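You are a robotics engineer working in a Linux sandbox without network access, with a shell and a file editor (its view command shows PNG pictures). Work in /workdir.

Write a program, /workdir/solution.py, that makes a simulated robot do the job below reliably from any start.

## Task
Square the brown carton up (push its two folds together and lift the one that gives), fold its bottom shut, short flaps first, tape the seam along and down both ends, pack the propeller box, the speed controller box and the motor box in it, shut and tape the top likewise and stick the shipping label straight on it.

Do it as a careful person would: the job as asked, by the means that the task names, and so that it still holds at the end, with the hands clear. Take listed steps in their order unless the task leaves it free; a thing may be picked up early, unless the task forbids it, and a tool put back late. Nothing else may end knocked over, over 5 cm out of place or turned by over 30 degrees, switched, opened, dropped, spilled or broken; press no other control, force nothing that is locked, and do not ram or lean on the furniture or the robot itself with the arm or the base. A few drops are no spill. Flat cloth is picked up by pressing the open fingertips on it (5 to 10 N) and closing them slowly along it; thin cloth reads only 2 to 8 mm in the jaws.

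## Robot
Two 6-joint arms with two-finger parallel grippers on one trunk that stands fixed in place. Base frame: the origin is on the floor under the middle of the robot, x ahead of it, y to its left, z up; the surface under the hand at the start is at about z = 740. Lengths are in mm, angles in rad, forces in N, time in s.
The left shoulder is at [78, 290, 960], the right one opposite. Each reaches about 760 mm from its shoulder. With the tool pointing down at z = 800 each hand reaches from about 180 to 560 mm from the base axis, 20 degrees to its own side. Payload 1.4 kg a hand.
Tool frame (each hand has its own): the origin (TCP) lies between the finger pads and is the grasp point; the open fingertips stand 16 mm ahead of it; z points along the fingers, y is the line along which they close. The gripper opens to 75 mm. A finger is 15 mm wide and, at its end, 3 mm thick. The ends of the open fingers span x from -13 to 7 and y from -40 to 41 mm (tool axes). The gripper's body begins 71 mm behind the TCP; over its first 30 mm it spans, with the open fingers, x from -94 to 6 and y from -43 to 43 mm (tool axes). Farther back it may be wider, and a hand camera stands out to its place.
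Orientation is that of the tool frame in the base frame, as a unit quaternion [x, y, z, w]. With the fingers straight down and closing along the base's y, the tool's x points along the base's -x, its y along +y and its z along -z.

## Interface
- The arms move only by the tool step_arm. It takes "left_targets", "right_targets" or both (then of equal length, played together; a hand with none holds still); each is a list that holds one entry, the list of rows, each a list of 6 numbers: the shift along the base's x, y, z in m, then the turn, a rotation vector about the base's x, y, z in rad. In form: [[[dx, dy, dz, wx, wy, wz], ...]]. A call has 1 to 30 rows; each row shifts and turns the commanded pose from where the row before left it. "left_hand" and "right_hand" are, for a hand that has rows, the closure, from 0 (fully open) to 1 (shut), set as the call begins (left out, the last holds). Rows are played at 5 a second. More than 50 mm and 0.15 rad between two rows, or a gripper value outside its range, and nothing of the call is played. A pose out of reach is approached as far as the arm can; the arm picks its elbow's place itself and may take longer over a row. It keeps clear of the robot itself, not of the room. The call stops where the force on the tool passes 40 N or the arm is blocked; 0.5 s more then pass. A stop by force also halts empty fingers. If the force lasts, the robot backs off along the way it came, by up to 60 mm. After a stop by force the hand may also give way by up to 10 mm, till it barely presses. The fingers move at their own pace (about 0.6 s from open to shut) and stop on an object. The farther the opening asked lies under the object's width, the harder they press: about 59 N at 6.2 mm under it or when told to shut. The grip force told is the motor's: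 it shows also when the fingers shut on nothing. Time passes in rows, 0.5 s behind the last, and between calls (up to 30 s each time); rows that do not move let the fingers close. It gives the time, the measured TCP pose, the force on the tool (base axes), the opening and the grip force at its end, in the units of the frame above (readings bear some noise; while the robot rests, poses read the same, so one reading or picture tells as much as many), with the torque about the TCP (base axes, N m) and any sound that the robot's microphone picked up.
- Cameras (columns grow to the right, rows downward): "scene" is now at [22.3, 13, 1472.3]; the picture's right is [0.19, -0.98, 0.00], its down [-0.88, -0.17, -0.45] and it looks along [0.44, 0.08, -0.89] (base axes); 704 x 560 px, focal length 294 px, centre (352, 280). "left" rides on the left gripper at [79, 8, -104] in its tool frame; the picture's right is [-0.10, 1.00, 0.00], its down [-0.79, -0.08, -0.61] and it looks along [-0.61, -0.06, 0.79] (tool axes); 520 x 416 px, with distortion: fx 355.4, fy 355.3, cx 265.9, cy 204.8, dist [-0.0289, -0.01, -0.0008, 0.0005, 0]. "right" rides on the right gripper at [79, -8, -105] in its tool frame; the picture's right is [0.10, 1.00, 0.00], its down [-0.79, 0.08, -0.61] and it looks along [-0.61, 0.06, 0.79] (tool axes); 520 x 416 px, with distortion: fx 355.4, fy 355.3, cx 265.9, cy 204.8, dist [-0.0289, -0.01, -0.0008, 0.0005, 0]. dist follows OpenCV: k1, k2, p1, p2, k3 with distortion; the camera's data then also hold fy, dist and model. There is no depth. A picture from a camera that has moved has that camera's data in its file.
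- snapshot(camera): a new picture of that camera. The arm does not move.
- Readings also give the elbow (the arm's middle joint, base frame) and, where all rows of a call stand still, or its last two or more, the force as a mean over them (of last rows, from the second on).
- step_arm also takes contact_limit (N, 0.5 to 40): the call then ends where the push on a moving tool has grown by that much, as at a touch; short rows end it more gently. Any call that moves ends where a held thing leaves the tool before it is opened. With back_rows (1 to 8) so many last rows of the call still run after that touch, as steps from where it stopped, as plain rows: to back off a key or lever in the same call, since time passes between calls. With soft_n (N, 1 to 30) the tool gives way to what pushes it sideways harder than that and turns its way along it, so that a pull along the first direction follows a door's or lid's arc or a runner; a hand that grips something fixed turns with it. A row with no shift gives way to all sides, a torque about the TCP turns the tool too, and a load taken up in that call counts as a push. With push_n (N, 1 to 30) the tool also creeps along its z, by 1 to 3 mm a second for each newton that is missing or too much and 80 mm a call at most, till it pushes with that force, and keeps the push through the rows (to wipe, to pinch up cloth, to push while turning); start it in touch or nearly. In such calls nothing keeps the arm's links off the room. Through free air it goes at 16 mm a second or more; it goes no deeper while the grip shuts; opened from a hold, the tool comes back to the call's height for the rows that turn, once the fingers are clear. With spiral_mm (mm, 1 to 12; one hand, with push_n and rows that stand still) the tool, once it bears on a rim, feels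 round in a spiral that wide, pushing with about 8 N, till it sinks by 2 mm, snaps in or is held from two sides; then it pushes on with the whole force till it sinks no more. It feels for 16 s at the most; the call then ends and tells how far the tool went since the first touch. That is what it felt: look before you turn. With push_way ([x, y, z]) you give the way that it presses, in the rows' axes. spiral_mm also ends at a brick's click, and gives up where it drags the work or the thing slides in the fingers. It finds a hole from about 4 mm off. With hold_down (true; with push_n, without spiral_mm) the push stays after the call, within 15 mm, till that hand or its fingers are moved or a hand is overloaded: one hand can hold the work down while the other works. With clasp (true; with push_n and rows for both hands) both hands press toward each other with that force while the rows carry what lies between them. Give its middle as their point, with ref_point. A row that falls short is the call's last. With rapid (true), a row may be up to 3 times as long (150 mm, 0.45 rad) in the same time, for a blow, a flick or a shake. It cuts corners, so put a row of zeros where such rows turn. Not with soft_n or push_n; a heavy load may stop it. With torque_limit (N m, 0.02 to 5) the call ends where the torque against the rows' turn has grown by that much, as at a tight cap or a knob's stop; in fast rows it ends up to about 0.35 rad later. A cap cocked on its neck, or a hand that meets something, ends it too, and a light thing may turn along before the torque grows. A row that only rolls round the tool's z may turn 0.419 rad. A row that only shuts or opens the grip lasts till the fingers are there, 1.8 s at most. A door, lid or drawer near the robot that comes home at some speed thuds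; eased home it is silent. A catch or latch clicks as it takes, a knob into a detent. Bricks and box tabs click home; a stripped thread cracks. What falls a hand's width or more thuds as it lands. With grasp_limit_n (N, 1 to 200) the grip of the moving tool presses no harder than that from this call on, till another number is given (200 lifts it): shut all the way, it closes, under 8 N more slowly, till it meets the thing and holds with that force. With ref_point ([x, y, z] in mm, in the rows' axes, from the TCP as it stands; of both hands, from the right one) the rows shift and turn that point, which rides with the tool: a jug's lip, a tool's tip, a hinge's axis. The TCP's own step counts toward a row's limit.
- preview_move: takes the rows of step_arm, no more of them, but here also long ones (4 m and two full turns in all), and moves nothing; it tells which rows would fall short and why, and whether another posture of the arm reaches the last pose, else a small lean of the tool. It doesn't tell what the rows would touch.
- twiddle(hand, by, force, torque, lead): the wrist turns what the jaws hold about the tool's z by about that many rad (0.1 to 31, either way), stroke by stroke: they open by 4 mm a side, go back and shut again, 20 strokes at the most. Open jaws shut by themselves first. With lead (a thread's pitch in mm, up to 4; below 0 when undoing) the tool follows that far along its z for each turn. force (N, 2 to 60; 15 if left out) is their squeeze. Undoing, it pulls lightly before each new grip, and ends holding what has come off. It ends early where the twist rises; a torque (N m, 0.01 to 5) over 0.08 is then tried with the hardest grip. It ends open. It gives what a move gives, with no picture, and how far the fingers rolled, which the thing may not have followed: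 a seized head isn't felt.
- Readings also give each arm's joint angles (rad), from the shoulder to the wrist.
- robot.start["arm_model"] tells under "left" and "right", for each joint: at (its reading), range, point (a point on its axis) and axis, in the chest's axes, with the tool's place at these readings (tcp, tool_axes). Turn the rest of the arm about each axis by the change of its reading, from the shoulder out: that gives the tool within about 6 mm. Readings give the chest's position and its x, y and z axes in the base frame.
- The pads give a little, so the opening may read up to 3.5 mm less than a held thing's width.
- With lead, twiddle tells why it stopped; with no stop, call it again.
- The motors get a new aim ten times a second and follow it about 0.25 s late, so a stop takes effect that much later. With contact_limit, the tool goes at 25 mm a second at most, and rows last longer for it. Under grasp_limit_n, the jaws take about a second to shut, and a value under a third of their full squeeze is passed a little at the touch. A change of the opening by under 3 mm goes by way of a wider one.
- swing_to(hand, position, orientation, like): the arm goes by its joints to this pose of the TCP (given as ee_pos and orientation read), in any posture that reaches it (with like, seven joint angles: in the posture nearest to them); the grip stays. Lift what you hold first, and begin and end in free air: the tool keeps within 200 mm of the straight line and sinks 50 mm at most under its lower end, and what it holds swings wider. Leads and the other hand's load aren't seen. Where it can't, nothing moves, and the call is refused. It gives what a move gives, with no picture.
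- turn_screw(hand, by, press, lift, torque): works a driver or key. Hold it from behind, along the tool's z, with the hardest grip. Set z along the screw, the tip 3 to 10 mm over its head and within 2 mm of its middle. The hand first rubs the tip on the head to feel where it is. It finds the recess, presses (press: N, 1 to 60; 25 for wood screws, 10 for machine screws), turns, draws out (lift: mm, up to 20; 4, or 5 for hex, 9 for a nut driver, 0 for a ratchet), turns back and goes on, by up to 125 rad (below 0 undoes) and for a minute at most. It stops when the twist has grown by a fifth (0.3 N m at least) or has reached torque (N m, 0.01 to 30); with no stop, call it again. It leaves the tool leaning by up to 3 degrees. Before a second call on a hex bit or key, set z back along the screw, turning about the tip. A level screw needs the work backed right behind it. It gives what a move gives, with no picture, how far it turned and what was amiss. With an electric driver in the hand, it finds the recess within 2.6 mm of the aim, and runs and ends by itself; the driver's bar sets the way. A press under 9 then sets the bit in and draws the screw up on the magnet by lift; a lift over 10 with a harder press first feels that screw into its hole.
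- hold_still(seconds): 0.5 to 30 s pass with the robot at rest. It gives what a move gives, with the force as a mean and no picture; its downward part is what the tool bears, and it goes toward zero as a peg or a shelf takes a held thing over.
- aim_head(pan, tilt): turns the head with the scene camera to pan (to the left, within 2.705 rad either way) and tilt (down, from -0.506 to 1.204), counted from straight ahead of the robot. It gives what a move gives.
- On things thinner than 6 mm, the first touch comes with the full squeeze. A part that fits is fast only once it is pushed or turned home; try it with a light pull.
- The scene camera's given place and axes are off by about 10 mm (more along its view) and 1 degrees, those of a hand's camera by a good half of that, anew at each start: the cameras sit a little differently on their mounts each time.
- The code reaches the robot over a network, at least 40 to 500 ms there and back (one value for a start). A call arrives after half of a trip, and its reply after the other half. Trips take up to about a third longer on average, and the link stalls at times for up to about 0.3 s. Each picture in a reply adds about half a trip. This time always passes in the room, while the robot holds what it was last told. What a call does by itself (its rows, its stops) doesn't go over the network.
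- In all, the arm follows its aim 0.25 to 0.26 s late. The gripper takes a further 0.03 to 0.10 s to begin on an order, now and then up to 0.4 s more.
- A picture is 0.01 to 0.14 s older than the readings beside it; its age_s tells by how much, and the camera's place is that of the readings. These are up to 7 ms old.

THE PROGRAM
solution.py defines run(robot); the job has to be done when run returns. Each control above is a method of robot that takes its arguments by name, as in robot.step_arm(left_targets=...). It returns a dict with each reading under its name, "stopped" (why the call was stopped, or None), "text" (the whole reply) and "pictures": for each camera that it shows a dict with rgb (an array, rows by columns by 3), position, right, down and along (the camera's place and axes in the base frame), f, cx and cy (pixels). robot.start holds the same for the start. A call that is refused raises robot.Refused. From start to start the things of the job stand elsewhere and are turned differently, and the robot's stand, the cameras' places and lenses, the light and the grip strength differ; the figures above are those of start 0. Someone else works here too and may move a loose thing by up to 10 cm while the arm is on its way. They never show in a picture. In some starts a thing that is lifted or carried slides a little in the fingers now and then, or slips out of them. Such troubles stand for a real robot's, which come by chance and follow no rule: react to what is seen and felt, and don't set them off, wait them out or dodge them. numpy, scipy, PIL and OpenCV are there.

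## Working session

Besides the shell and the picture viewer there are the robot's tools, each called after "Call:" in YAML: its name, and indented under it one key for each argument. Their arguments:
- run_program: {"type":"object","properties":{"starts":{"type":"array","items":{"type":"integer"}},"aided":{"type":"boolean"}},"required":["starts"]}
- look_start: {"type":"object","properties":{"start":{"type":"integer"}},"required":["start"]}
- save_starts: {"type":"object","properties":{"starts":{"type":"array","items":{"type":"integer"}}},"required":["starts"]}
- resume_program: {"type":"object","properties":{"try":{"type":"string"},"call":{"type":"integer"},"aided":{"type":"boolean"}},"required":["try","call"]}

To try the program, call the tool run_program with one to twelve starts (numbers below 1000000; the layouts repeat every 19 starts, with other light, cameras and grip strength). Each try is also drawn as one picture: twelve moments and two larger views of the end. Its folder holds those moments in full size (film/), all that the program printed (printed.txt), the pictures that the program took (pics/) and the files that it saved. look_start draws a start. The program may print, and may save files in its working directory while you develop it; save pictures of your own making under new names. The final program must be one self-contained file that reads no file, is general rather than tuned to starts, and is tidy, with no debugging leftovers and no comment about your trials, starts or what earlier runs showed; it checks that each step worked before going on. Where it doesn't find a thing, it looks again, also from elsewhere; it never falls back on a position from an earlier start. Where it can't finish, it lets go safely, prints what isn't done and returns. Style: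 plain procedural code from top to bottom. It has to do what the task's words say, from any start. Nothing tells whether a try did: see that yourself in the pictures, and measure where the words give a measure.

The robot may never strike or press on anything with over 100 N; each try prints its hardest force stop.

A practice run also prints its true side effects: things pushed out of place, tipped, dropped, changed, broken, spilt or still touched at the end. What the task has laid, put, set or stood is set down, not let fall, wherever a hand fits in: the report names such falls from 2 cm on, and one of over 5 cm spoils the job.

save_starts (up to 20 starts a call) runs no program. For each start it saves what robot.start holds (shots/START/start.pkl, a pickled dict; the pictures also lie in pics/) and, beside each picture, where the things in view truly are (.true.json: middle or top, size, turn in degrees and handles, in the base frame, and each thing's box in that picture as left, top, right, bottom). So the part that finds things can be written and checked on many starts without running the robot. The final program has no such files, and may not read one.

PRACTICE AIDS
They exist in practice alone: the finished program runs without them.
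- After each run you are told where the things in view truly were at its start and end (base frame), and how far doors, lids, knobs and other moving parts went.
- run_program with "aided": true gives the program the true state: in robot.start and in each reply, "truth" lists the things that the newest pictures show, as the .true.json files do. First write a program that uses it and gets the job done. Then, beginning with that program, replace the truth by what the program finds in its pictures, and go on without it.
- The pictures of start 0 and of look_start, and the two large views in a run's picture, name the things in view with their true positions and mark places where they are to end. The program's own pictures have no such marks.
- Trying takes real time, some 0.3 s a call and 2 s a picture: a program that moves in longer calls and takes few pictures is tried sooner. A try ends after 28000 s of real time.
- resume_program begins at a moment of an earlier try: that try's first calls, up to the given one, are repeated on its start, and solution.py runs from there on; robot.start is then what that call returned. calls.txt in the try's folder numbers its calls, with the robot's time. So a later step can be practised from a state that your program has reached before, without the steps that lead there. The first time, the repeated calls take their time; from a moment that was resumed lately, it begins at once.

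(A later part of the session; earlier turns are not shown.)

```bash
cd /workdir && cat src/e_vision.py; ls; ls tries 2>/dev/null | tail -20; cat dev/s3.sh dev/f.sh dev/dall.sh
```

```text
# ------------------------------------------------------------------ seeing

# The ranges of hue, saturation and brightness; the table's brightness is 1.
COLOURS = {'card': ((25, 45), (.2, .85), (.08, 2)), 'tape': ((22, 38), (.54, 1), (.15, 2)),
           'red': ((-14, 11), (.33, 1), (.15, 2)), 'orange': ((11, 26), (.28, 1), (.2, 2)),
           'green': ((120, 170), (.22, 1), (.12, 2)), 'blue': ((198, 235), (.28, 1), (.27, 2)),
           'slate': ((180, 260), (.06, .36), (.08, .6)), 'dark': ((-60, 300), (0, .4), (0, .4)),
           'light': ((-60, 300), (0, .16), (.45, 3)), 'drawn': ((20, 48), (.11, .85), (.08, 2))}
HEAD_ERRORS = np.r_[8, 8, 12, [DEG] * 3]


def place_view(view, errors):
    """Give a view its camera's true position and axes, from the errors of its arm or head."""
    if view.camera == 'scene':
        view.p, view.R = view.read_p + errors[:3], view.read_R @ rotmat(errors[3:])
    else:
        p, R = true_pose(view.camera, view.q, view.load, errors)
        mount_p, mount_R = world.arms[view.camera].mount
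        view.p, view.R = p + R @ (mount_p + errors[12:15]), R @ rotmat(errors[15:18]) @ mount_R
    return view


def project(view, points):
    local = (points - view.p) @ view.R
    xy = local[..., :2] / np.maximum(local[..., 2:], 20)
    k1, k2, p1, p2 = view.dist
    r2 = np.minimum((xy ** 2).sum(-1, keepdims=True), 2)
    near = np.clip(xy, -1.5, 1.5)
    skew = 2 * near * (near @ [[p2], [p1]]) + r2 * [p2, p1]
    return (xy * (1 + k1 * r2 + k2 * r2 ** 2) + skew) * view.f + view.centre


def on_plane(view, pixel, z):
    """Where the ray through a pixel meets a height, lens distortion aside."""
    ray = view.R @ np.r_[(pixel - view.centre) / view.f, 1]
    return view.p + ray * (z - view.p[2]) / min(ray[2], -0.05)


def paint(mask, corners, value=1):
    hull = cv2.convexHull((16 * corners).astype(np.int32))
    cv2.fillConvexPoly(mask, hull, value, shift=4)


def silhouette(view, solids):
    mask = np.zeros(view.rgb.shape[:2], np.uint8)
    for solid in solids:
        paint(mask, project(view, solid))
    return mask > 0


def prepare(view):
    """Balance a view's colours on the grey table and mark what the robot and the glare of its lamp hide."""
    pixels = view.rgb[::4, ::4].reshape(-1, 3).astype(float)
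    grey = pixels[np.ptp(pixels, axis=1) <= 0.2 * pixels.max(1)]
    white = np.median(grey[grey.sum(1) >= np.percentile(grey.sum(1), 65)], 0)
    view.image = (view.rgb / white).astype(np.float32)
    view.hsv = cv2.cvtColor(cv2.GaussianBlur(view.image, (0, 0), 0.6), cv2.COLOR_RGB2HSV)
    view.hsv[..., 0] = (view.hsv[..., 0] + 60) % 360 - 60
    hidden = silhouette(view, FIXTURES[:1] + 8 * AHEAD if view.camera == 'scene' else []).astype(np.uint8)
    for hand, spheres in view.arms.items():
        for sphere in spheres[:17] if hand == view.camera else spheres:
            if (sphere[:3] - view.p) @ view.R[:, 2] > sphere[3] + 25:
                across = np.linalg.svd((sphere[:3] - view.p)[None])[2][1:]
                paint(hidden, project(view, sphere[:3] + disc(ZERO, sphere[3], [0])[:, :2] @ across))
    view.hidden = hidden > 0
    view.glare = silhouette(view, [] if view.camera == 'scene' else [disc(view.p, 25, [view.p[2] - 100])])
    return view


def take(camera):
    picture = world.robot.snapshot(camera=camera)['pictures'][camera]
    view = SimpleNamespace(
        camera=camera, rgb=picture['rgb'], read_p=np.array(picture['position'], float),
        read_R=np.array([picture[key] for key in ('right', 'down', 'along')], float).T,
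        f=np.array([picture['f'], picture.get('fy', picture['f'])]),
        centre=np.array([picture['cx'], picture['cy']]), dist=picture.get('dist', np.zeros(4))[:4],
        arms={hand: spheres_now(hand) for hand in HANDS})
    if camera == 'scene':
        return prepare(place_view(view, world.head_errors))
    arm = world.arms[camera]
    R = view.read_R @ arm.mount[1].T
    view.q = inverse_chain(camera, view.read_p - R @ arm.mount[0], R)[0] - BACKLASH * arm.drift
    view.load = joint_load(camera, view.q, arm.goal)
    return prepare(place_view(view, arm.errors))


def shows(view, colour):
    low, high = np.array(COLOURS[colour]).T
    return ((view.hsv >= low) & (view.hsv <= high)).all(-1)


def evidence(view, colour, alike=(), covers=()):
    """For each pixel 1 where it has the colour, -1 where it has not, and 0 where there is doubt."""
    found = shows(view, colour)
    doubt = np.where(found, silhouette(view, alike),
                     view.hidden | view.glare | shows(view, 'dark') | silhouette(view, covers))
    if colour == 'slate':
        doubt |= view.hidden
    return np.where(doubt, 0, np.where(found, 1, -1)).astype(np.float32)


def blobs(view, marks, z, count=3):
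    """The middles of the largest patches of evidence, as places at a height."""
    mask = cv2.morphologyEx((marks > 0).astype(np.uint8), cv2.MORPH_OPEN, np.ones((2, 2)))
    _, _, stats, middles = cv2.connectedComponentsWithStats(mask)
    order = 1 + np.argsort(-stats[1:, 4])
    places = [(on_plane(view, middles[i], z), on_plane(view, middles[i], TABLE + 60))
              for i in order if stats[i, 4] > 20]
    return [p[:2] for p, low in places if 150 < low[0] < 950 and -950 < low[1] < 520][:count]


def scorer(view, marks, around, reach, size=220):
    """A function that sums the evidence under solids, less their holes, near some points."""
    uv = project(view, (around.reshape(-1, 1, 3) + reach * (2 * CUBE - 1) * [1, 1, 0]).reshape(-1, 3))
    low, high = np.maximum(uv.min(0), 0), np.minimum(uv.max(0), marks.shape[::-1])
    scale = size / max(*(high - low), 10)
    patch = cv2.warpAffine(cv2.GaussianBlur(marks, (0, 0), 0.8), scale * np.c_[np.eye(2), -low], (size, size))

    def score(solids, holes=()):
        mask = np.zeros((size, size), np.uint8)
        for value, parts in ((1, solids), (0, holes)):
            for part in parts:
                paint(mask, (project(view, part) - low) * scale, value)
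        return float(cv2.mean(patch, mask)[0] * cv2.countNonZero(mask)) / scale ** 2
    return score


def climb(score, x, steps, halvings=5):
    """The nearest peak of a score, by a pattern search."""
    x, steps = np.array(x, float), np.diag(np.array(steps, float))
    best = score(x)
    for _ in range(halvings):
        for _ in range(12):
            before = best
            for step in np.vstack([steps, -steps]):
                value = score(x + step)
                if value > best:
                    best, x = value, x + step
            if best == before:
                break
        steps /= 2
    return x, best


def outline(view, solids, spacing):
    """Points along the silhouette of boxes: their box, its corners' weights and outward normals."""
    index, weights, normals = [], [], []
    corners = project(view, solids)
    for i, uv in enumerate(corners):
        hull = cv2.convexHull(uv.astype(np.float32), returnPoints=False)[:, 0]
        for a, b in zip(hull, np.roll(hull, 1)):
            run = uv[b] - uv[a]
            count = int(min(norm(run), 700) / spacing)
            t = (np.arange(count)[:, None] + 0.5) / max(count, 1)
            index += [i] * count
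            weights += list((1 - t) * np.eye(8)[a] + t * np.eye(8)[b])
            normals += [unit(run[::-1] * [-1, 1])] * count
    index, weights, normals = np.array(index, int), np.reshape(weights, (-1, 8)), np.reshape(normals, (-1, 2))
    uv = project(view, (weights[:, None] @ solids[index])[:, 0])
    covered = silhouette(view, solids)
    keep = ((uv > 6) & (uv < np.array(covered.shape[::-1]) - 7)).all(1)
    for distance in (2, 3.5, 6):
        x, y = np.round((uv + distance * normals) * keep[:, None]).astype(int).T
        keep &= ~covered[y, x] & ~view.hidden[y, x]
    return index[keep], weights[keep], normals[keep], uv[keep]


def card_edges(view, solids, reach):
    """Where the card really meets a light background along the outline of the boxes."""
    index, weights, normals, uv = outline(view, solids, 4 if view.camera == 'scene' else 8)
    t = np.arange(-reach - 4, reach + 4.1, 0.5)
    at = (np.vstack([uv, [0, 0]])[:, None] + t[:, None] * np.vstack([normals, [0, 0]])[:, None]).astype(np.float32)
    layers = np.dstack([view.image[..., 2], shows(view, 'card'), shows(view, 'light')]).astype(np.float32)
    blue, card, light = np.moveaxis(cv2.blur(cv2.remap(layers, at, None, cv2.INTER_LINEAR), (3, 1))[:-1], -1, 0)
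    rise = blue[:, 9:-7] - blue[:, 7:-9]
    fits = (np.maximum(card[:, :-16], card[:, 3:-13]) > 0.6) & (light[:, 14:-2] > 0.6)
    score = rise * fits * (1 - 0.5 * np.abs(t[8:-8]) / reach)
    row, k = np.arange(len(uv)), 1 + score[:, 1:-1].argmax(1)
    a, b, c = (rise[row, k + d] for d in (-1, 0, 1))
    offset = t[8 + k] + 0.5 * np.clip(0.5 * (a - c) / np.minimum(a - 2 * b + c, -1e-6), -1, 1)
    good = score[row, k] > 0.05
    return SimpleNamespace(view=view, index=index[good], weights=weights[good], normals=normals[good],
                           uv=(uv + offset[:, None] * normals)[good], sought=len(uv))


def edge_misses(edges, solids):
    """By how many pixels the boxes' outline misses each edge point."""
    points = (edges.weights[:, None] @ solids[edges.index])[:, 0]
    return ((project(edges.view, points) - edges.uv) * edges.normals).sum(1)


def softened(misses, scale=0.7):
    """Residuals in which gross misses count for little."""
    return np.sign(misses) * scale * np.sqrt(np.log1p((misses / scale) ** 2))


def viewpoints(hand, target, distances, room):
    """Many free poses from which the hand's camera has a target in view, and their joints."""
    random = np.random.default_rng(0)
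    count = 1500
    R = (Rz(random.uniform(-180, 180, count)) @ Ry(-75 * random.uniform(0, 1, count))
         @ Rz(random.uniform(-180, 180, count)) @ DOWN)
    sight = R @ unit(np.array([-0.42, 0, 0.9]))
    p = target - sight * random.uniform(*distances, (count, 1)) - R @ world.arms[hand].mount[0]
    q, margin = inverse_chain(hand, p, R)
    good = np.flatnonzero((margin > 0.2) & (sight[:, 2] < -0.55))
    spheres = arm_spheres(hand, q[good], 75)
    good = good[(clearance(spheres, np.concatenate([obstacles(), TABLE_TOP])) > room)
                & (sphere_gap(spheres, spheres_now(OTHER[hand])) > 60)]
    return [Goal(p[i], R[i], jaws=75.0) for i in good], q[good]


def spread_views(hand, target, count):
    """Poses that view a target with the arm in postures as unlike as can be, in a short tour."""
    for farthest in (400, 470, 540):
        goals, q = viewpoints(hand, target, (290, farthest), 45)
        if len(goals) > 2 * count:
            break
    if len(goals) <= count:
        return goals
    q = q * [1.5, 1.5, 1.5, 1, 1, 0.5]
    chosen = [norm(q - q.mean(0), axis=1).argmin()]
    while len(chosen) < count:
        chosen.append(norm(q[:, None] - q[chosen], axis=2).min(1).argmax())
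    tour = [chosen.pop(0)]
    while chosen:
        tour.append(chosen.pop(np.abs(q[chosen] - q[tour[-1]])[:, 3:].sum(1).argmin()))
    return [goals[i] for i in tour]


def open_tips(view, errors):
    """Where the ends of the open fingers should lie in their own camera's picture."""
    p, R = true_pose(view.camera, view.q, view.load, errors)
    return project(view, p + grid([3.45], (39.65, -39.65), [16]) @ R.T)


def seen_tips(views):
    """Where those ends do lie: they stay dark in all of a hand's pictures."""
    bright = np.percentile([view.image.max(2) for view in views], 75, axis=0).astype(np.float32)
    tips = []
    for middle in open_tips(views[0], world.arms[views[0].camera].errors):
        dark = cv2.resize(cv2.getRectSubPix(bright, (121, 161), tuple(middle)), None, fx=4, fy=4) < 0.5
        labels = cv2.connectedComponents(dark.astype(np.uint8))[1]
        y, x = np.nonzero(labels == np.bincount(labels[-1], dark[-1]).argmax())
        top = y < y.min() + 20
        tips.append(middle + (np.array([x[top].mean(), y[top].mean()]) + 0.5) / 4 - [60.5, 80.5])
    return np.array(tips)


def fit_errors(views):
    """The errors of both arms and of the head with which all views show one and the same carton."""
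    shape = carton_slabs(world.carton._replace(place=ZERO))
    spread = np.r_[ARM_ERRORS, ARM_ERRORS, HEAD_ERRORS, 100, 100, 100]

    def assume(x):
        errors = dict(zip((*HANDS, 'scene', 'carton'), np.split(x * spread, (24, 48, 54))))
        for view in views:
            place_view(view, errors[view.camera])
        return errors, at_place(shape, world.carton.place + errors['carton'])

    def residuals(x):
        errors, solids = assume(x)
        misses = np.concatenate([edge_misses(found, solids) for found in edges])
        tips_off = np.ravel([open_tips(own[hand][0], errors[hand]) - tips[hand] for hand in HANDS])
        return np.r_[x, 0.4 * softened(misses, reach / 2), 1.2 * softened(tips_off, 2 * reach)]

    own = {hand: [view for view in views if view.camera == hand] for hand in HANDS}
    tips = {hand: seen_tips(own[hand]) for hand in HANDS}
    edges, x = [], np.zeros(57)
    for view in views:
        score = scorer(view, evidence(view, 'card'), assume(x)[1], 100)
        shift = climb(lambda d: score(at_place(shape, world.carton.place + d[:3]) + d[3] * UP),
                      np.zeros(4), (16, 16, 4, 8))[0]
        edges.append(card_edges(view, at_place(shape, world.carton.place + shift[:3]) + shift[3] * UP, 10))
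    for reach in (8, 4, 2):
        x = least_squares(residuals, x, max_nfev=8).x
        errors, solids = assume(x)
        edges = [card_edges(view, solids, reach + 1) for view in views]
    return errors, [np.abs(edge_misses(found, solids)) for found in edges]
__pycache__
dev
pics
runs
shots
solution.py
src
start0
#!/bin/bash
# very short log: steps, carries, true state, prints
grep "^STEP\|PRINT\|TRUE\|>> carry\|>> p[iu][ct]k\? \|>> shove\|HEARD\|CHECK \|leant\|GAVE\|END\|Error\|ALL DONE" $1 | sed 's/known.*err/err/; s/  */ /g; s/\[ /[/g' | cut -c1-${2:-120}
#!/bin/bash
# f.sh out.txt from to : compact move log between two call numbers
awk -v a=$2 -v b=$3 '{ if ($1+0>0) n=$1+0; if (n>=a && n<=b) print }' $1 | grep -v "FIND\|park\|withdraw\|ease max" | cut -c1-140 | sed 's/  */ /g; s/\[ /[/g; s/ \]/]/g; s/\] \[[^]]*\] F/] F/; s/\.\([] ]\)/\1/g; s/known.*err/err/' | awk '{ if ($2+0>0 && $1+0>0) $2=""; print }'
#!/bin/bash
# dall.sh seed layouts...
export OMP_NUM_THREADS=1 OPENBLAS_NUM_THREADS=1; seed=$1; shift; printf '%s\n' "$@" | xargs -P2 -I{} python3 /workdir/dev/dry3.py {} $seed 2>&1 | cut -c1-230
```

```bash
cd /workdir; ls runs | tail -14
```

```text
050_start16
050_start6
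050_start7
050_start8
051_start40
051_start42
051_start44
051_start45
051_start47
051_start48
051_start51
051_start54
051_start56
051_start57
```

```bash
cd /workdir && for s in 42 51; do echo == $s; a=$(grep "CHECKPOINT step 2" runs/051_start$s/out.txt | awk '{print $5}'); b=$(grep "CHECKPOINT step 3" runs/051_start$s/out.txt | awk '{print $5}'); echo $a $b; dev/f.sh runs/051_start$s/out.txt $a $b | grep "work\|PRINT\|TRUE\|>> " | cut -c1-110 | head -75; done
```

```text
== 42
100 172
 100 >> arrange squaring
 100 >> carry squaring
103  work l [270 -96 746] e [-5 -0.8 -1.6] F [0.8 0.6 1] w0
103  work r [436 -433 746] e [-1.2 -0.2 -2.4] F [0.1 0.1 0.9] w0
107  work l [270 -96 740] e [2.3 -2 1.3] F [-0.2 0 -1.3] w0
107  work r [436 -433 740] e [4.3 -0.1 0.6] F [-0.6 -0.2 -1.3] w0
108  work l [274 -105 740] e [1.9 -1.3 0.8] F [0.1 -0.5 -1] w0
108  work r [432 -424 740] e [3.6 0.3 -1] F [-0.8 0.8 -0.5] w0
109  work l [274 -105 740] e [1.9 -0.6 1] F [1.2 -2.8 -1.3] w0
109  work r [432 -424 740] e [3.3 -0.8 -0.6] F [-1.7 2.7 -0.8] w0
110  work l [338 -97 740] e [-4.8 -1.3 0.1] F [1 -2.8 -0.9] w0
110  work r [362 -453 740] e [3.9 1.5 -1] F [-0.7 2.5 -0.7] w0
111  work l [337 -87 746] e [-0.7 -1.9 0.7] F [0.2 -0 -0.5] w0
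111  work r [363 -463 746] e [-1 0.9 -0.1] F [-0.1 -0.4 -0.6] w0
112  work l [337 -86 780] e [-1.4 -0.9 2] F [0.1 0 -0.7] w0
112  work r [363 -464 780] e [-0.8 1.1 1.1] F [-0.2 -0.5 -1.2] w0
 TRUE T0 [340.7 -279.9 4.5] wall 2 flaps [0 0 0 0 0 0 0 0] err [6.9 6.5 0.6]
117  work l [331 -87 740] e [-3.6 1.5 -1.5] F [0.6 -0.7 -0.4] w0
117  work r [364 -456 748] e [-0.9 0.4 -0.9] F [0.2 -0.4 0.4] w6
120  work l [332 -95 740] e [0.6 -0.4 2] F [0.4 -3.1 -2.3] w0
120  work r [363 -448 748] e [-2.1 -1.6 -1.2] F [0.2 3.4 -1.7] w6
121  work l [332 -95 740] e [0.3 -0.8 2.1] F [0.9 -7.9 -5] w0
121  work r [363 -448 748] e [-1.7 -1.6 -2.2] F [-0.3 7.7 -2.1] w6
122  work l [332 -95 740] e [0 -0.5 1.7] F [1 -8.9 -5] w0
122  work r [363 -446 766] e [-0.2 -3.7 -5.7] F [-0.7 8.6 0.5] w5
123  work l [332 -95 740] e [-0.8 -1 1.4] F [1.3 -12.3 -4.5] w0
123  work r [363 -444 777] e [0.3 -6.1 -8] F [-1 12.7 -0.1] w5
124  work l [332 -95 740] e [0.1 -0.6 1.2] F [1 -9.7 -4.8] w0
124  work r [362 -439 791] e [0.9 -8.1 -7.6] F [-0.7 10.6 -0.7] w5
125  work l [332 -95 740] e [0.7 -0.8 1.4] F [0.7 -7.5 -4.7] w0
125  work r [362 -429 814] e [3.6 -14.7 -8.5] F [-0.6 10.5 -1.9] w5
126  work l [332 -95 740] e [1 -0.4 1.3] F [0.7 -7.2 -4.9] w0
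126  work r [360 -407 843] e [9.2 -28.9 -8.4] F [-0.4 13.4 -4.7] w5
127  work l [332 -95 740] e [1.7 0.6 1.4] F [0.8 -7.9 -6] w0
127  work r [357 -378 865] e [22.9 -49.1 -13.6] F [-1.5 16 -5.4] w5
PRINT square the carton up: a hand has slipped off its fold
 TRUE T0 [336 -228 5.2] wall 15 flaps [0 0 0 0 0 0 0 0] err [6.8 5.1 0.5]
 135 >> arrange squaring
 135 >> carry squaring
138  work l [324 -38 742] e [-2.5 -0.4 -2.1] F [0.4 0.5 1.1] w0
138  work r [361 -408 770] e [-0.4 -2 -0.6] F [0.4 0.7 0.9] w0
140  work l [325 -48 742] e [3.7 0.2 2.9] F [-0.3 -1.7 -1.3] w0
140  work r [360 -398 770] e [-1.2 0.4 -1.8] F [0.4 1.4 1.6] w0
141  work l [325 -48 742] e [2.7 0 3.1] F [0.2 -3.6 -1.4] w0
141  work r [360 -398 770] e [-2 -0.2 -1] F [0.1 3.3 0.9] w0
142  work l [356 -119 742] e [1.5 3.1 2.9] F [0 -4.2 -1.4] w0
142  work r [344 -471 770] e [-2.6 6 0.1] F [0.4 2.2 0.1] w0
144  work l [356 -109 742] e [-0.3 2.4 -1.5] F [-0.3 -0.4 0.2] w0
144  work r [344 -481 770] e [-2.2 0.6 -1.4] F [0.2 -0.2 0.3] w0
145  work l [357 -107 782] e [-0.9 0.3 -0.4] F [0.2 -0.4 -0.2] w0
145  work r [343 -483 810] e [-0.4 0 -2.2] F [-0 -0.3 0.2] w0
 TRUE T0 [342.4 -297 -1.9] wall 16 flaps [0 0 0 0 0 0 0 0] err [7.9 5.9 0.7]
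150  work l [354 -107 740] e [-3.1 0.4 -2.4] F [0.4 0.2 0.5] w0
150  work r [346 -472 780] e [-2.7 3.4 -3.2] F [0.2 -0.4 0.6] w6
153  work l [354 -115 740] e [1.1 -0 2.8] F [-0.1 -2.6 -2] w0
153  work r [347 -464 780] e [-2.4 1.2 2.8] F [0.2 2.8 -1] w6
154  work l [354 -115 740] e [-0 -0.6 2.2] F [-0 -7.3 -4.6] w0
154  work r [347 -464 780] e [-2 1.3 3] F [0.3 7.3 -1.2] w6
155  work l [354 -115 740] e [-0.4 -0.2 1.6] F [-0 -9.3 -4.5] w0
155  work r [347 -460 791] e [-2.4 3.6 6.3] F [0.5 8.8 -2.4] w6
156  work l [354 -115 740] e [0.1 0.2 1.9] F [0 -7.8 -5] w0
156  work r [347 -450 814] e [-2.6 6 7.2] F [0.3 6.3 -2.6] w6
157  work l [354 -115 740] e [0.9 0.9 1.8] F [0.1 -7.7 -5.3] w0
157  work r [347 -428 843] e [-3 7.3 5.8] F [0.3 5.2 -2.7] w6
158  work l [354 -115 740] e [1 1.1 1.6] F [0 -6.9 -5.2] w0
158  work r [348 -399 865] e [-4 7.7 3.6] F [0.3 3.7 -2] w6
159  work l [354 -115 740] e [1.1 1.3 1.1] F [0 -6.2 -5.1] w0
159  work r [349 -365 879] e [-3.8 7.5 1.8] F [0.4 1.8 -1.1] w6
160  work l [354 -115 740] e [-0.2 1.2 -2.4] F [-0.2 -4.1 -3.6] w0
160  work r [349 -329 884] e [-3.5 6.4 0.5] F [-0.1 1.9 -1.4] w6
161  work l [354 -115 740] e [-0.1 1.2 -2.3] F [-0.2 -3.8 -3.6] w0
161  work r [351 -281 875] e [-3.1 5.4 -1.3] F [-0.4 1.5 -1.4] w6
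162  work l [354 -115 740] e [0.4 1.9 -2.6] F [-0.1 -1.3 -2] w0
162  work r [351 -272 871] e [0.3 -1.7 3.9] F [0.2 3 -9.1] w6
163  work l [343 -71 780] e [3.4 -0.8 0.1] F [-0.6 0.1 -0.3] w0
== 51
99 221
 99 >> arrange squaring
 99 >> carry squaring
102  work l [370 -66 748] e [-1.3 2.9 -3.8] F [-0.2 0.2 1.2] w0
102  work r [367 -442 746] e [0.6 0.1 -0.5] F [-0.2 -0.2 0] w0
104  work l [370 -66 742] e [-0.8 -1.5 -0.8] F [0.1 0.3 -0.6] w0
104  work r [367 -442 740] e [0.4 -0.2 -0.2] F [-0.1 -0.3 -1.3] w0
105  work l [370 -76 742] e [-2.4 -3.2 -1.1] F [0.2 -0.1 -0] w0
105  work r [367 -432 740] e [2 -3.6 -0.1] F [0.1 1.6 -0.9] w0
106  work l [370 -76 742] e [-3 -3.3 -1.2] F [0.2 -2.1 -0.1] w0
106  work r [367 -432 740] e [1.6 -2.4 0] F [-0.1 3.4 -0.9] w0
107  work l [356 -137 742] e [3 8.6 -1.6] F [-0.7 -4 -1.3] w0
107  work r [344 -493 740] e [2.7 10.2 0.4] F [-0.6 0.9 -1.9] w0
109  work l [357 -127 748] e [0.6 -0.4 0.2] F [-0.2 0.1 0] w0
109  work r [343 -503 746] e [-0.3 1.1 -0.7] F [0.1 -0.3 -0] w0
110  work l [357 -125 782] e [-0.8 -0.6 0.9] F [0 0 -0.3] w0
110  work r [343 -505 780] e [0.1 2.1 -1.7] F [-0.2 -0.7 0] w0
 TRUE T0 [350.7 -310.5 -1.6] wall 2 flaps [0 0 0 0 0 0 0 -1] err [2.8 -3.4 -0.4]
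115  work l [360 -127 740] e [-3.6 0.7 -2.6] F [0.4 0 0.1] w0
115  work r [347 -497 748] e [1.6 -1.1 0.1] F [-0.2 -0.3 0.3] w6
119  work l [360 -135 740] e [-1.1 0.8 2.8] F [0.4 -3 -2.7] w0
119  work r [348 -489 748] e [-0.1 -1.9 -0.4] F [0.1 3.2 -1.7] w6
120  work l [360 -135 740] e [-1.9 0 3] F [0.5 -8.2 -5.6] w0
120  work r [348 -489 748] e [0.7 -2.5 -0.6] F [0.1 7.8 -2.3] w6
121  work l [360 -135 740] e [-1.7 -0.1 3.1] F [0.4 -9.1 -5.5] w0
121  work r [348 -487 766] e [1.7 -4.1 -6.1] F [-0.2 8.5 0.6] w5
122  work l [360 -135 740] e [-2.4 -0.4 2.5] F [0.1 -12.4 -4.8] w0
122  work r [348 -485 777] e [2.5 -5.7 -6.9] F [-0.3 12.5 0.3] w5
123  work l [360 -135 740] e [-1.9 0 2.8] F [0.4 -10.1 -5.5] w0
123  work r [348 -480 791] e [2.6 -8.4 -6.6] F [-0 10.2 -0.5] w5
124  work l [360 -135 740] e [-2.2 0.3 2] F [0.4 -8 -5.4] w0
124  work r [348 -470 814] e [3.7 -15.6 -8.1] F [0.3 10 -1.7] w6
125  work l [360 -135 740] e [-1.8 0.5 2.1] F [0.5 -7.6 -5.7] w0
125  work r [349 -448 843] e [6.4 -29.8 -8.3] F [0.9 12.8 -4.3] w5
PRINT square the carton up: a hand has slipped off its fold
 TRUE T0 [345.3 -262.1 3.6] wall 2 flaps [0 0 0 0 1 0 0 -1] err [3 -4 -0.5]
 133 >> arrange squaring
 133 >> carry squaring
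136  work l [338 -79 747] e [-3.8 0.2 -2.2] F [0.4 0.7 1.3] w0
136  work r [358 -454 746] e [-1.4 -0.5 -1.8] F [0.1 0.3 1.2] w0
138  work l [338 -79 741] e [0.3 1.7 -0.7] F [-0.2 -0.7 -1.8] w0
138  work r [358 -454 740] e [-1.2 -0.6 -0] F [0.1 0.3 -0.8] w0
139  work l [339 -89 741] e [-0.5 0.5 -2.1] F [0.2 -1.3 -1] w0
139  work r [358 -444 740] e [0.1 -3.8 -0.3] F [0.1 1.9 -0.2] w0
140  work l [339 -89 741] e [0.2 -3 -1.7] F [0.2 -2.6 -0.6] w0
140  work r [358 -444 740] e [-0.3 -1.8 -0] F [-0.2 3.3 -0.9] w0
141  work l [356 -137 741] e [-1.9 13.5 -1.3] F [-0.5 -5.6 -3.3] w0
141  work r [344 -493 740] e [1.2 15.1 0.1] F [-0.7 0.2 -1.7] w0
143  work l [357 -127 747] e [1 0.3 0.5] F [-0.3 -0.2 -0.4] w0
143  work r [343 -503 746] e [-2.3 2 -1.2] F [0 -0.3 0.4] w0
144  work l [357 -125 781] e [0.6 1.6 -0.2] F [-0.2 -0.8 -1] w0
144  work r [343 -505 780] e [-2.6 1.4 -1] F [0.2 -0 0.5] w0
 TRUE T0 [349.2 -308.8 -1.8] wall 2 flaps [0 0 0 0 0 0 0 -1] err [2.3 -3.3 -0.4]
149  work l [359 -125 740] e [-2.9 0.9 -2.2] F [0.1 0.3 0.1] w0
149  work r [345 -495 748] e [-0.8 1.9 -0.2] F [-0 -0.3 0.2] w6
152  work l [358 -133 740] e [-2 -0.3 2.3] F [0.5 -2.6 -1.9] w0
152  work r [345 -487 748] e [-0.6 -3.5 0.1] F [0.5 3.5 -2] w6
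153  work l [358 -133 740] e [-2.1 -0.3 1.8] F [0.3 -7.6 -4.8] w0
153  work r [345 -487 748] e [0.1 -4 -0.4] F [0.6 8.3 -2.8] w6
154  work l [358 -133 740] e [-2.1 -0.7 2] F [0.3 -8.7 -4.8] w0
154  work r [345 -485 766] e [2.2 -5.5 -5.8] F [-0.1 8.7 0.4] w6
155  work l [358 -133 740] e [-2.6 -0.6 1.4] F [0.1 -12.3 -4.4] w0
155  work r [345 -483 777] e [2.7 -7.5 -5.5] F [0.1 12.8 -0.4] w5
156  work l [358 -133 740] e [-2.1 -0.5 1.7] F [0.3 -9.6 -4.7] w0
156  work r [345 -479 791] e [2.6 -9.8 -6.6] F [0.2 10.8 -1] w5
157  work l [358 -133 740] e [-2 -1 2.3] F [0.4 -7.6 -4.8] w0
157  work r [346 -468 814] e [4.9 -16.7 -7.9] F [0.3 10.1 -1.8] w5
158  work l [358 -133 740] e [-1.6 0 1.9] F [0.6 -7.6 -5.3] w0
158  work r [346 -446 843] e [7.9 -31.3 -6.2] F [1 13.4 -5.3] w5
PRINT square the carton up: a hand has slipped off its fold
 TRUE T0 [347.6 -261.9 4.6] wall 2 flaps [1 0 0 0 1 0 0 -2] err [2.9 -3.8 -0.3]
 166 >> arrange squaring
 166 >> carry squaring
169  work l [337 -78 747] e [-4.9 2.1 -4.9] F [0.5 0.3 1.4] w0
169  work r [365 -453 746] e [-1 -1.4 -1.3] F [0.3 0.7 1.4] w0
171  work l [337 -78 741] e [3.2 0.6 -0.8] F [-0.3 -0.1 -0.5] w0
```

```bash
cd /workdir
for s in 40 42 44 45 47 48 51 54 56 57; do echo "== $s"; awk '/^STEP/{st=$2} /TRUE/{last[st]=$0} END{for(k in last) if (k==2||k==3||k==4||k==5||k==7||k==9||k==10) print k, last[k]}' runs/051_start$s/out.txt | sort -n | sed 's/known.*//; s/  */ /g; s/TRUE T. \[[^]]*\]//' | tr '\n' '|' ; echo; done
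```

```text
== 40
2  wall 89 flaps [0 0 0 0 0 0 0 1] |3  wall 87 flaps [0 1 0 1 1 0 1 1] |4  wall 88 flaps [ 0 85 0 86 1 0 1 1] |5  wall 90 flaps [40 86 40 86 1 0 1 1] |
== 42
2  wall 89 flaps [0 0 0 0 0 0 0 1] |3  wall 86 flaps [0 1 0 0 1 0 1 1] |4  wall 87 flaps [-2 86 -1 87 1 0 1 1] |5  wall 89 flaps [40 87 40 87 2 0 1 0] |7  wall 89 flaps [90 90 90 85 0 0 1 1] |9  wall 89 flaps [90 90 90 86 0 83 0 86] |10  wall 89 flaps [90 90 90 87 36 86 41 86] |
== 44
2  wall 90 flaps [0 0 0 0 0 0 0 2] |3  wall 85 flaps [0 1 0 0 2 0 0 2] |4  wall 87 flaps [-1 83 -1 86 1 1 0 3] |5  wall 90 flaps [39 86 36 86 2 1 1 4] |7  wall 90 flaps [90 90 90 86 1 0 1 3] |9  wall 90 flaps [90 90 90 87 1 77 1 87] |10  wall 91 flaps [90 90 90 87 23 85 40 87] |
== 45
2  wall 90 flaps [0 0 0 0 0 0 0 0] |3  wall 85 flaps [0 1 0 0 2 0 0 2] |4  wall 87 flaps [-2 86 -2 87 2 1 0 1] |5  wall 89 flaps [ 40 85 24 87 -21 1 1 1] |
== 47
2  wall 2 flaps [0 0 0 0 0 1 0 0] |
== 48
2  wall 90 flaps [0 0 0 0 0 0 0 1] |3  wall 85 flaps [0 1 0 0 2 0 1 1] |4  wall 87 flaps [-2 83 -1 90 1 0 1 1] |5  wall 89 flaps [37 86 40 90 1 0 1 2] |7  wall 90 flaps [90 90 90 86 0 1 1 1] |9  wall 90 flaps [90 90 90 86 0 83 1 86] |10  wall 90 flaps [90 90 90 86 40 86 40 86] |
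== 51
2  wall 90 flaps [ 0 0 0 0 2 0 0 -1] |3  wall 86 flaps [0 0 0 0 1 0 1 0] |4  wall 87 flaps [-2 86 -2 89 1 0 1 0] |5  wall 89 flaps [40 87 40 88 5 0 0 0] |7  wall 89 flaps [90 90 90 85 0 1 1 0] |
== 54
2  wall 90 flaps [0 0 0 0 0 0 0 0] |3  wall 85 flaps [0 1 0 0 2 0 0 2] |4  wall 87 flaps [-2 84 -2 89 2 0 0 2] |5  wall 90 flaps [40 86 41 89 1 0 1 2] |7  wall 90 flaps [90 90 90 86 1 0 1 0] |9  wall 90 flaps [90 90 90 86 1 77 1 84] |10  wall 91 flaps [90 90 90 90 28 85 40 87] |
== 56
2  wall 89 flaps [0 0 0 0 2 1 0 0] |3  wall 86 flaps [ 0 1 0 0 2 0 -1 0] |4  wall 87 flaps [-2 85 -1 88 1 1 -1 0] |5  wall 89 flaps [40 87 40 88 0 1 2 0] |
== 57
2  wall 89 flaps [0 0 0 0 0 0 0 1] |3  wall 87 flaps [ 0 1 0 0 2 0 -1 1] |4  wall 87 flaps [ 0 85 0 88 2 0 -1 2] |5  wall 88 flaps [41 88 41 88 3 0 -1 2] |7  wall 90 flaps [90 90 90 86 0 0 1 2] |9  wall 90 flaps [90 90 90 86 0 77 1 87] |10  wall 92 flaps [90 90 90 87 0 83 41 88] |
```

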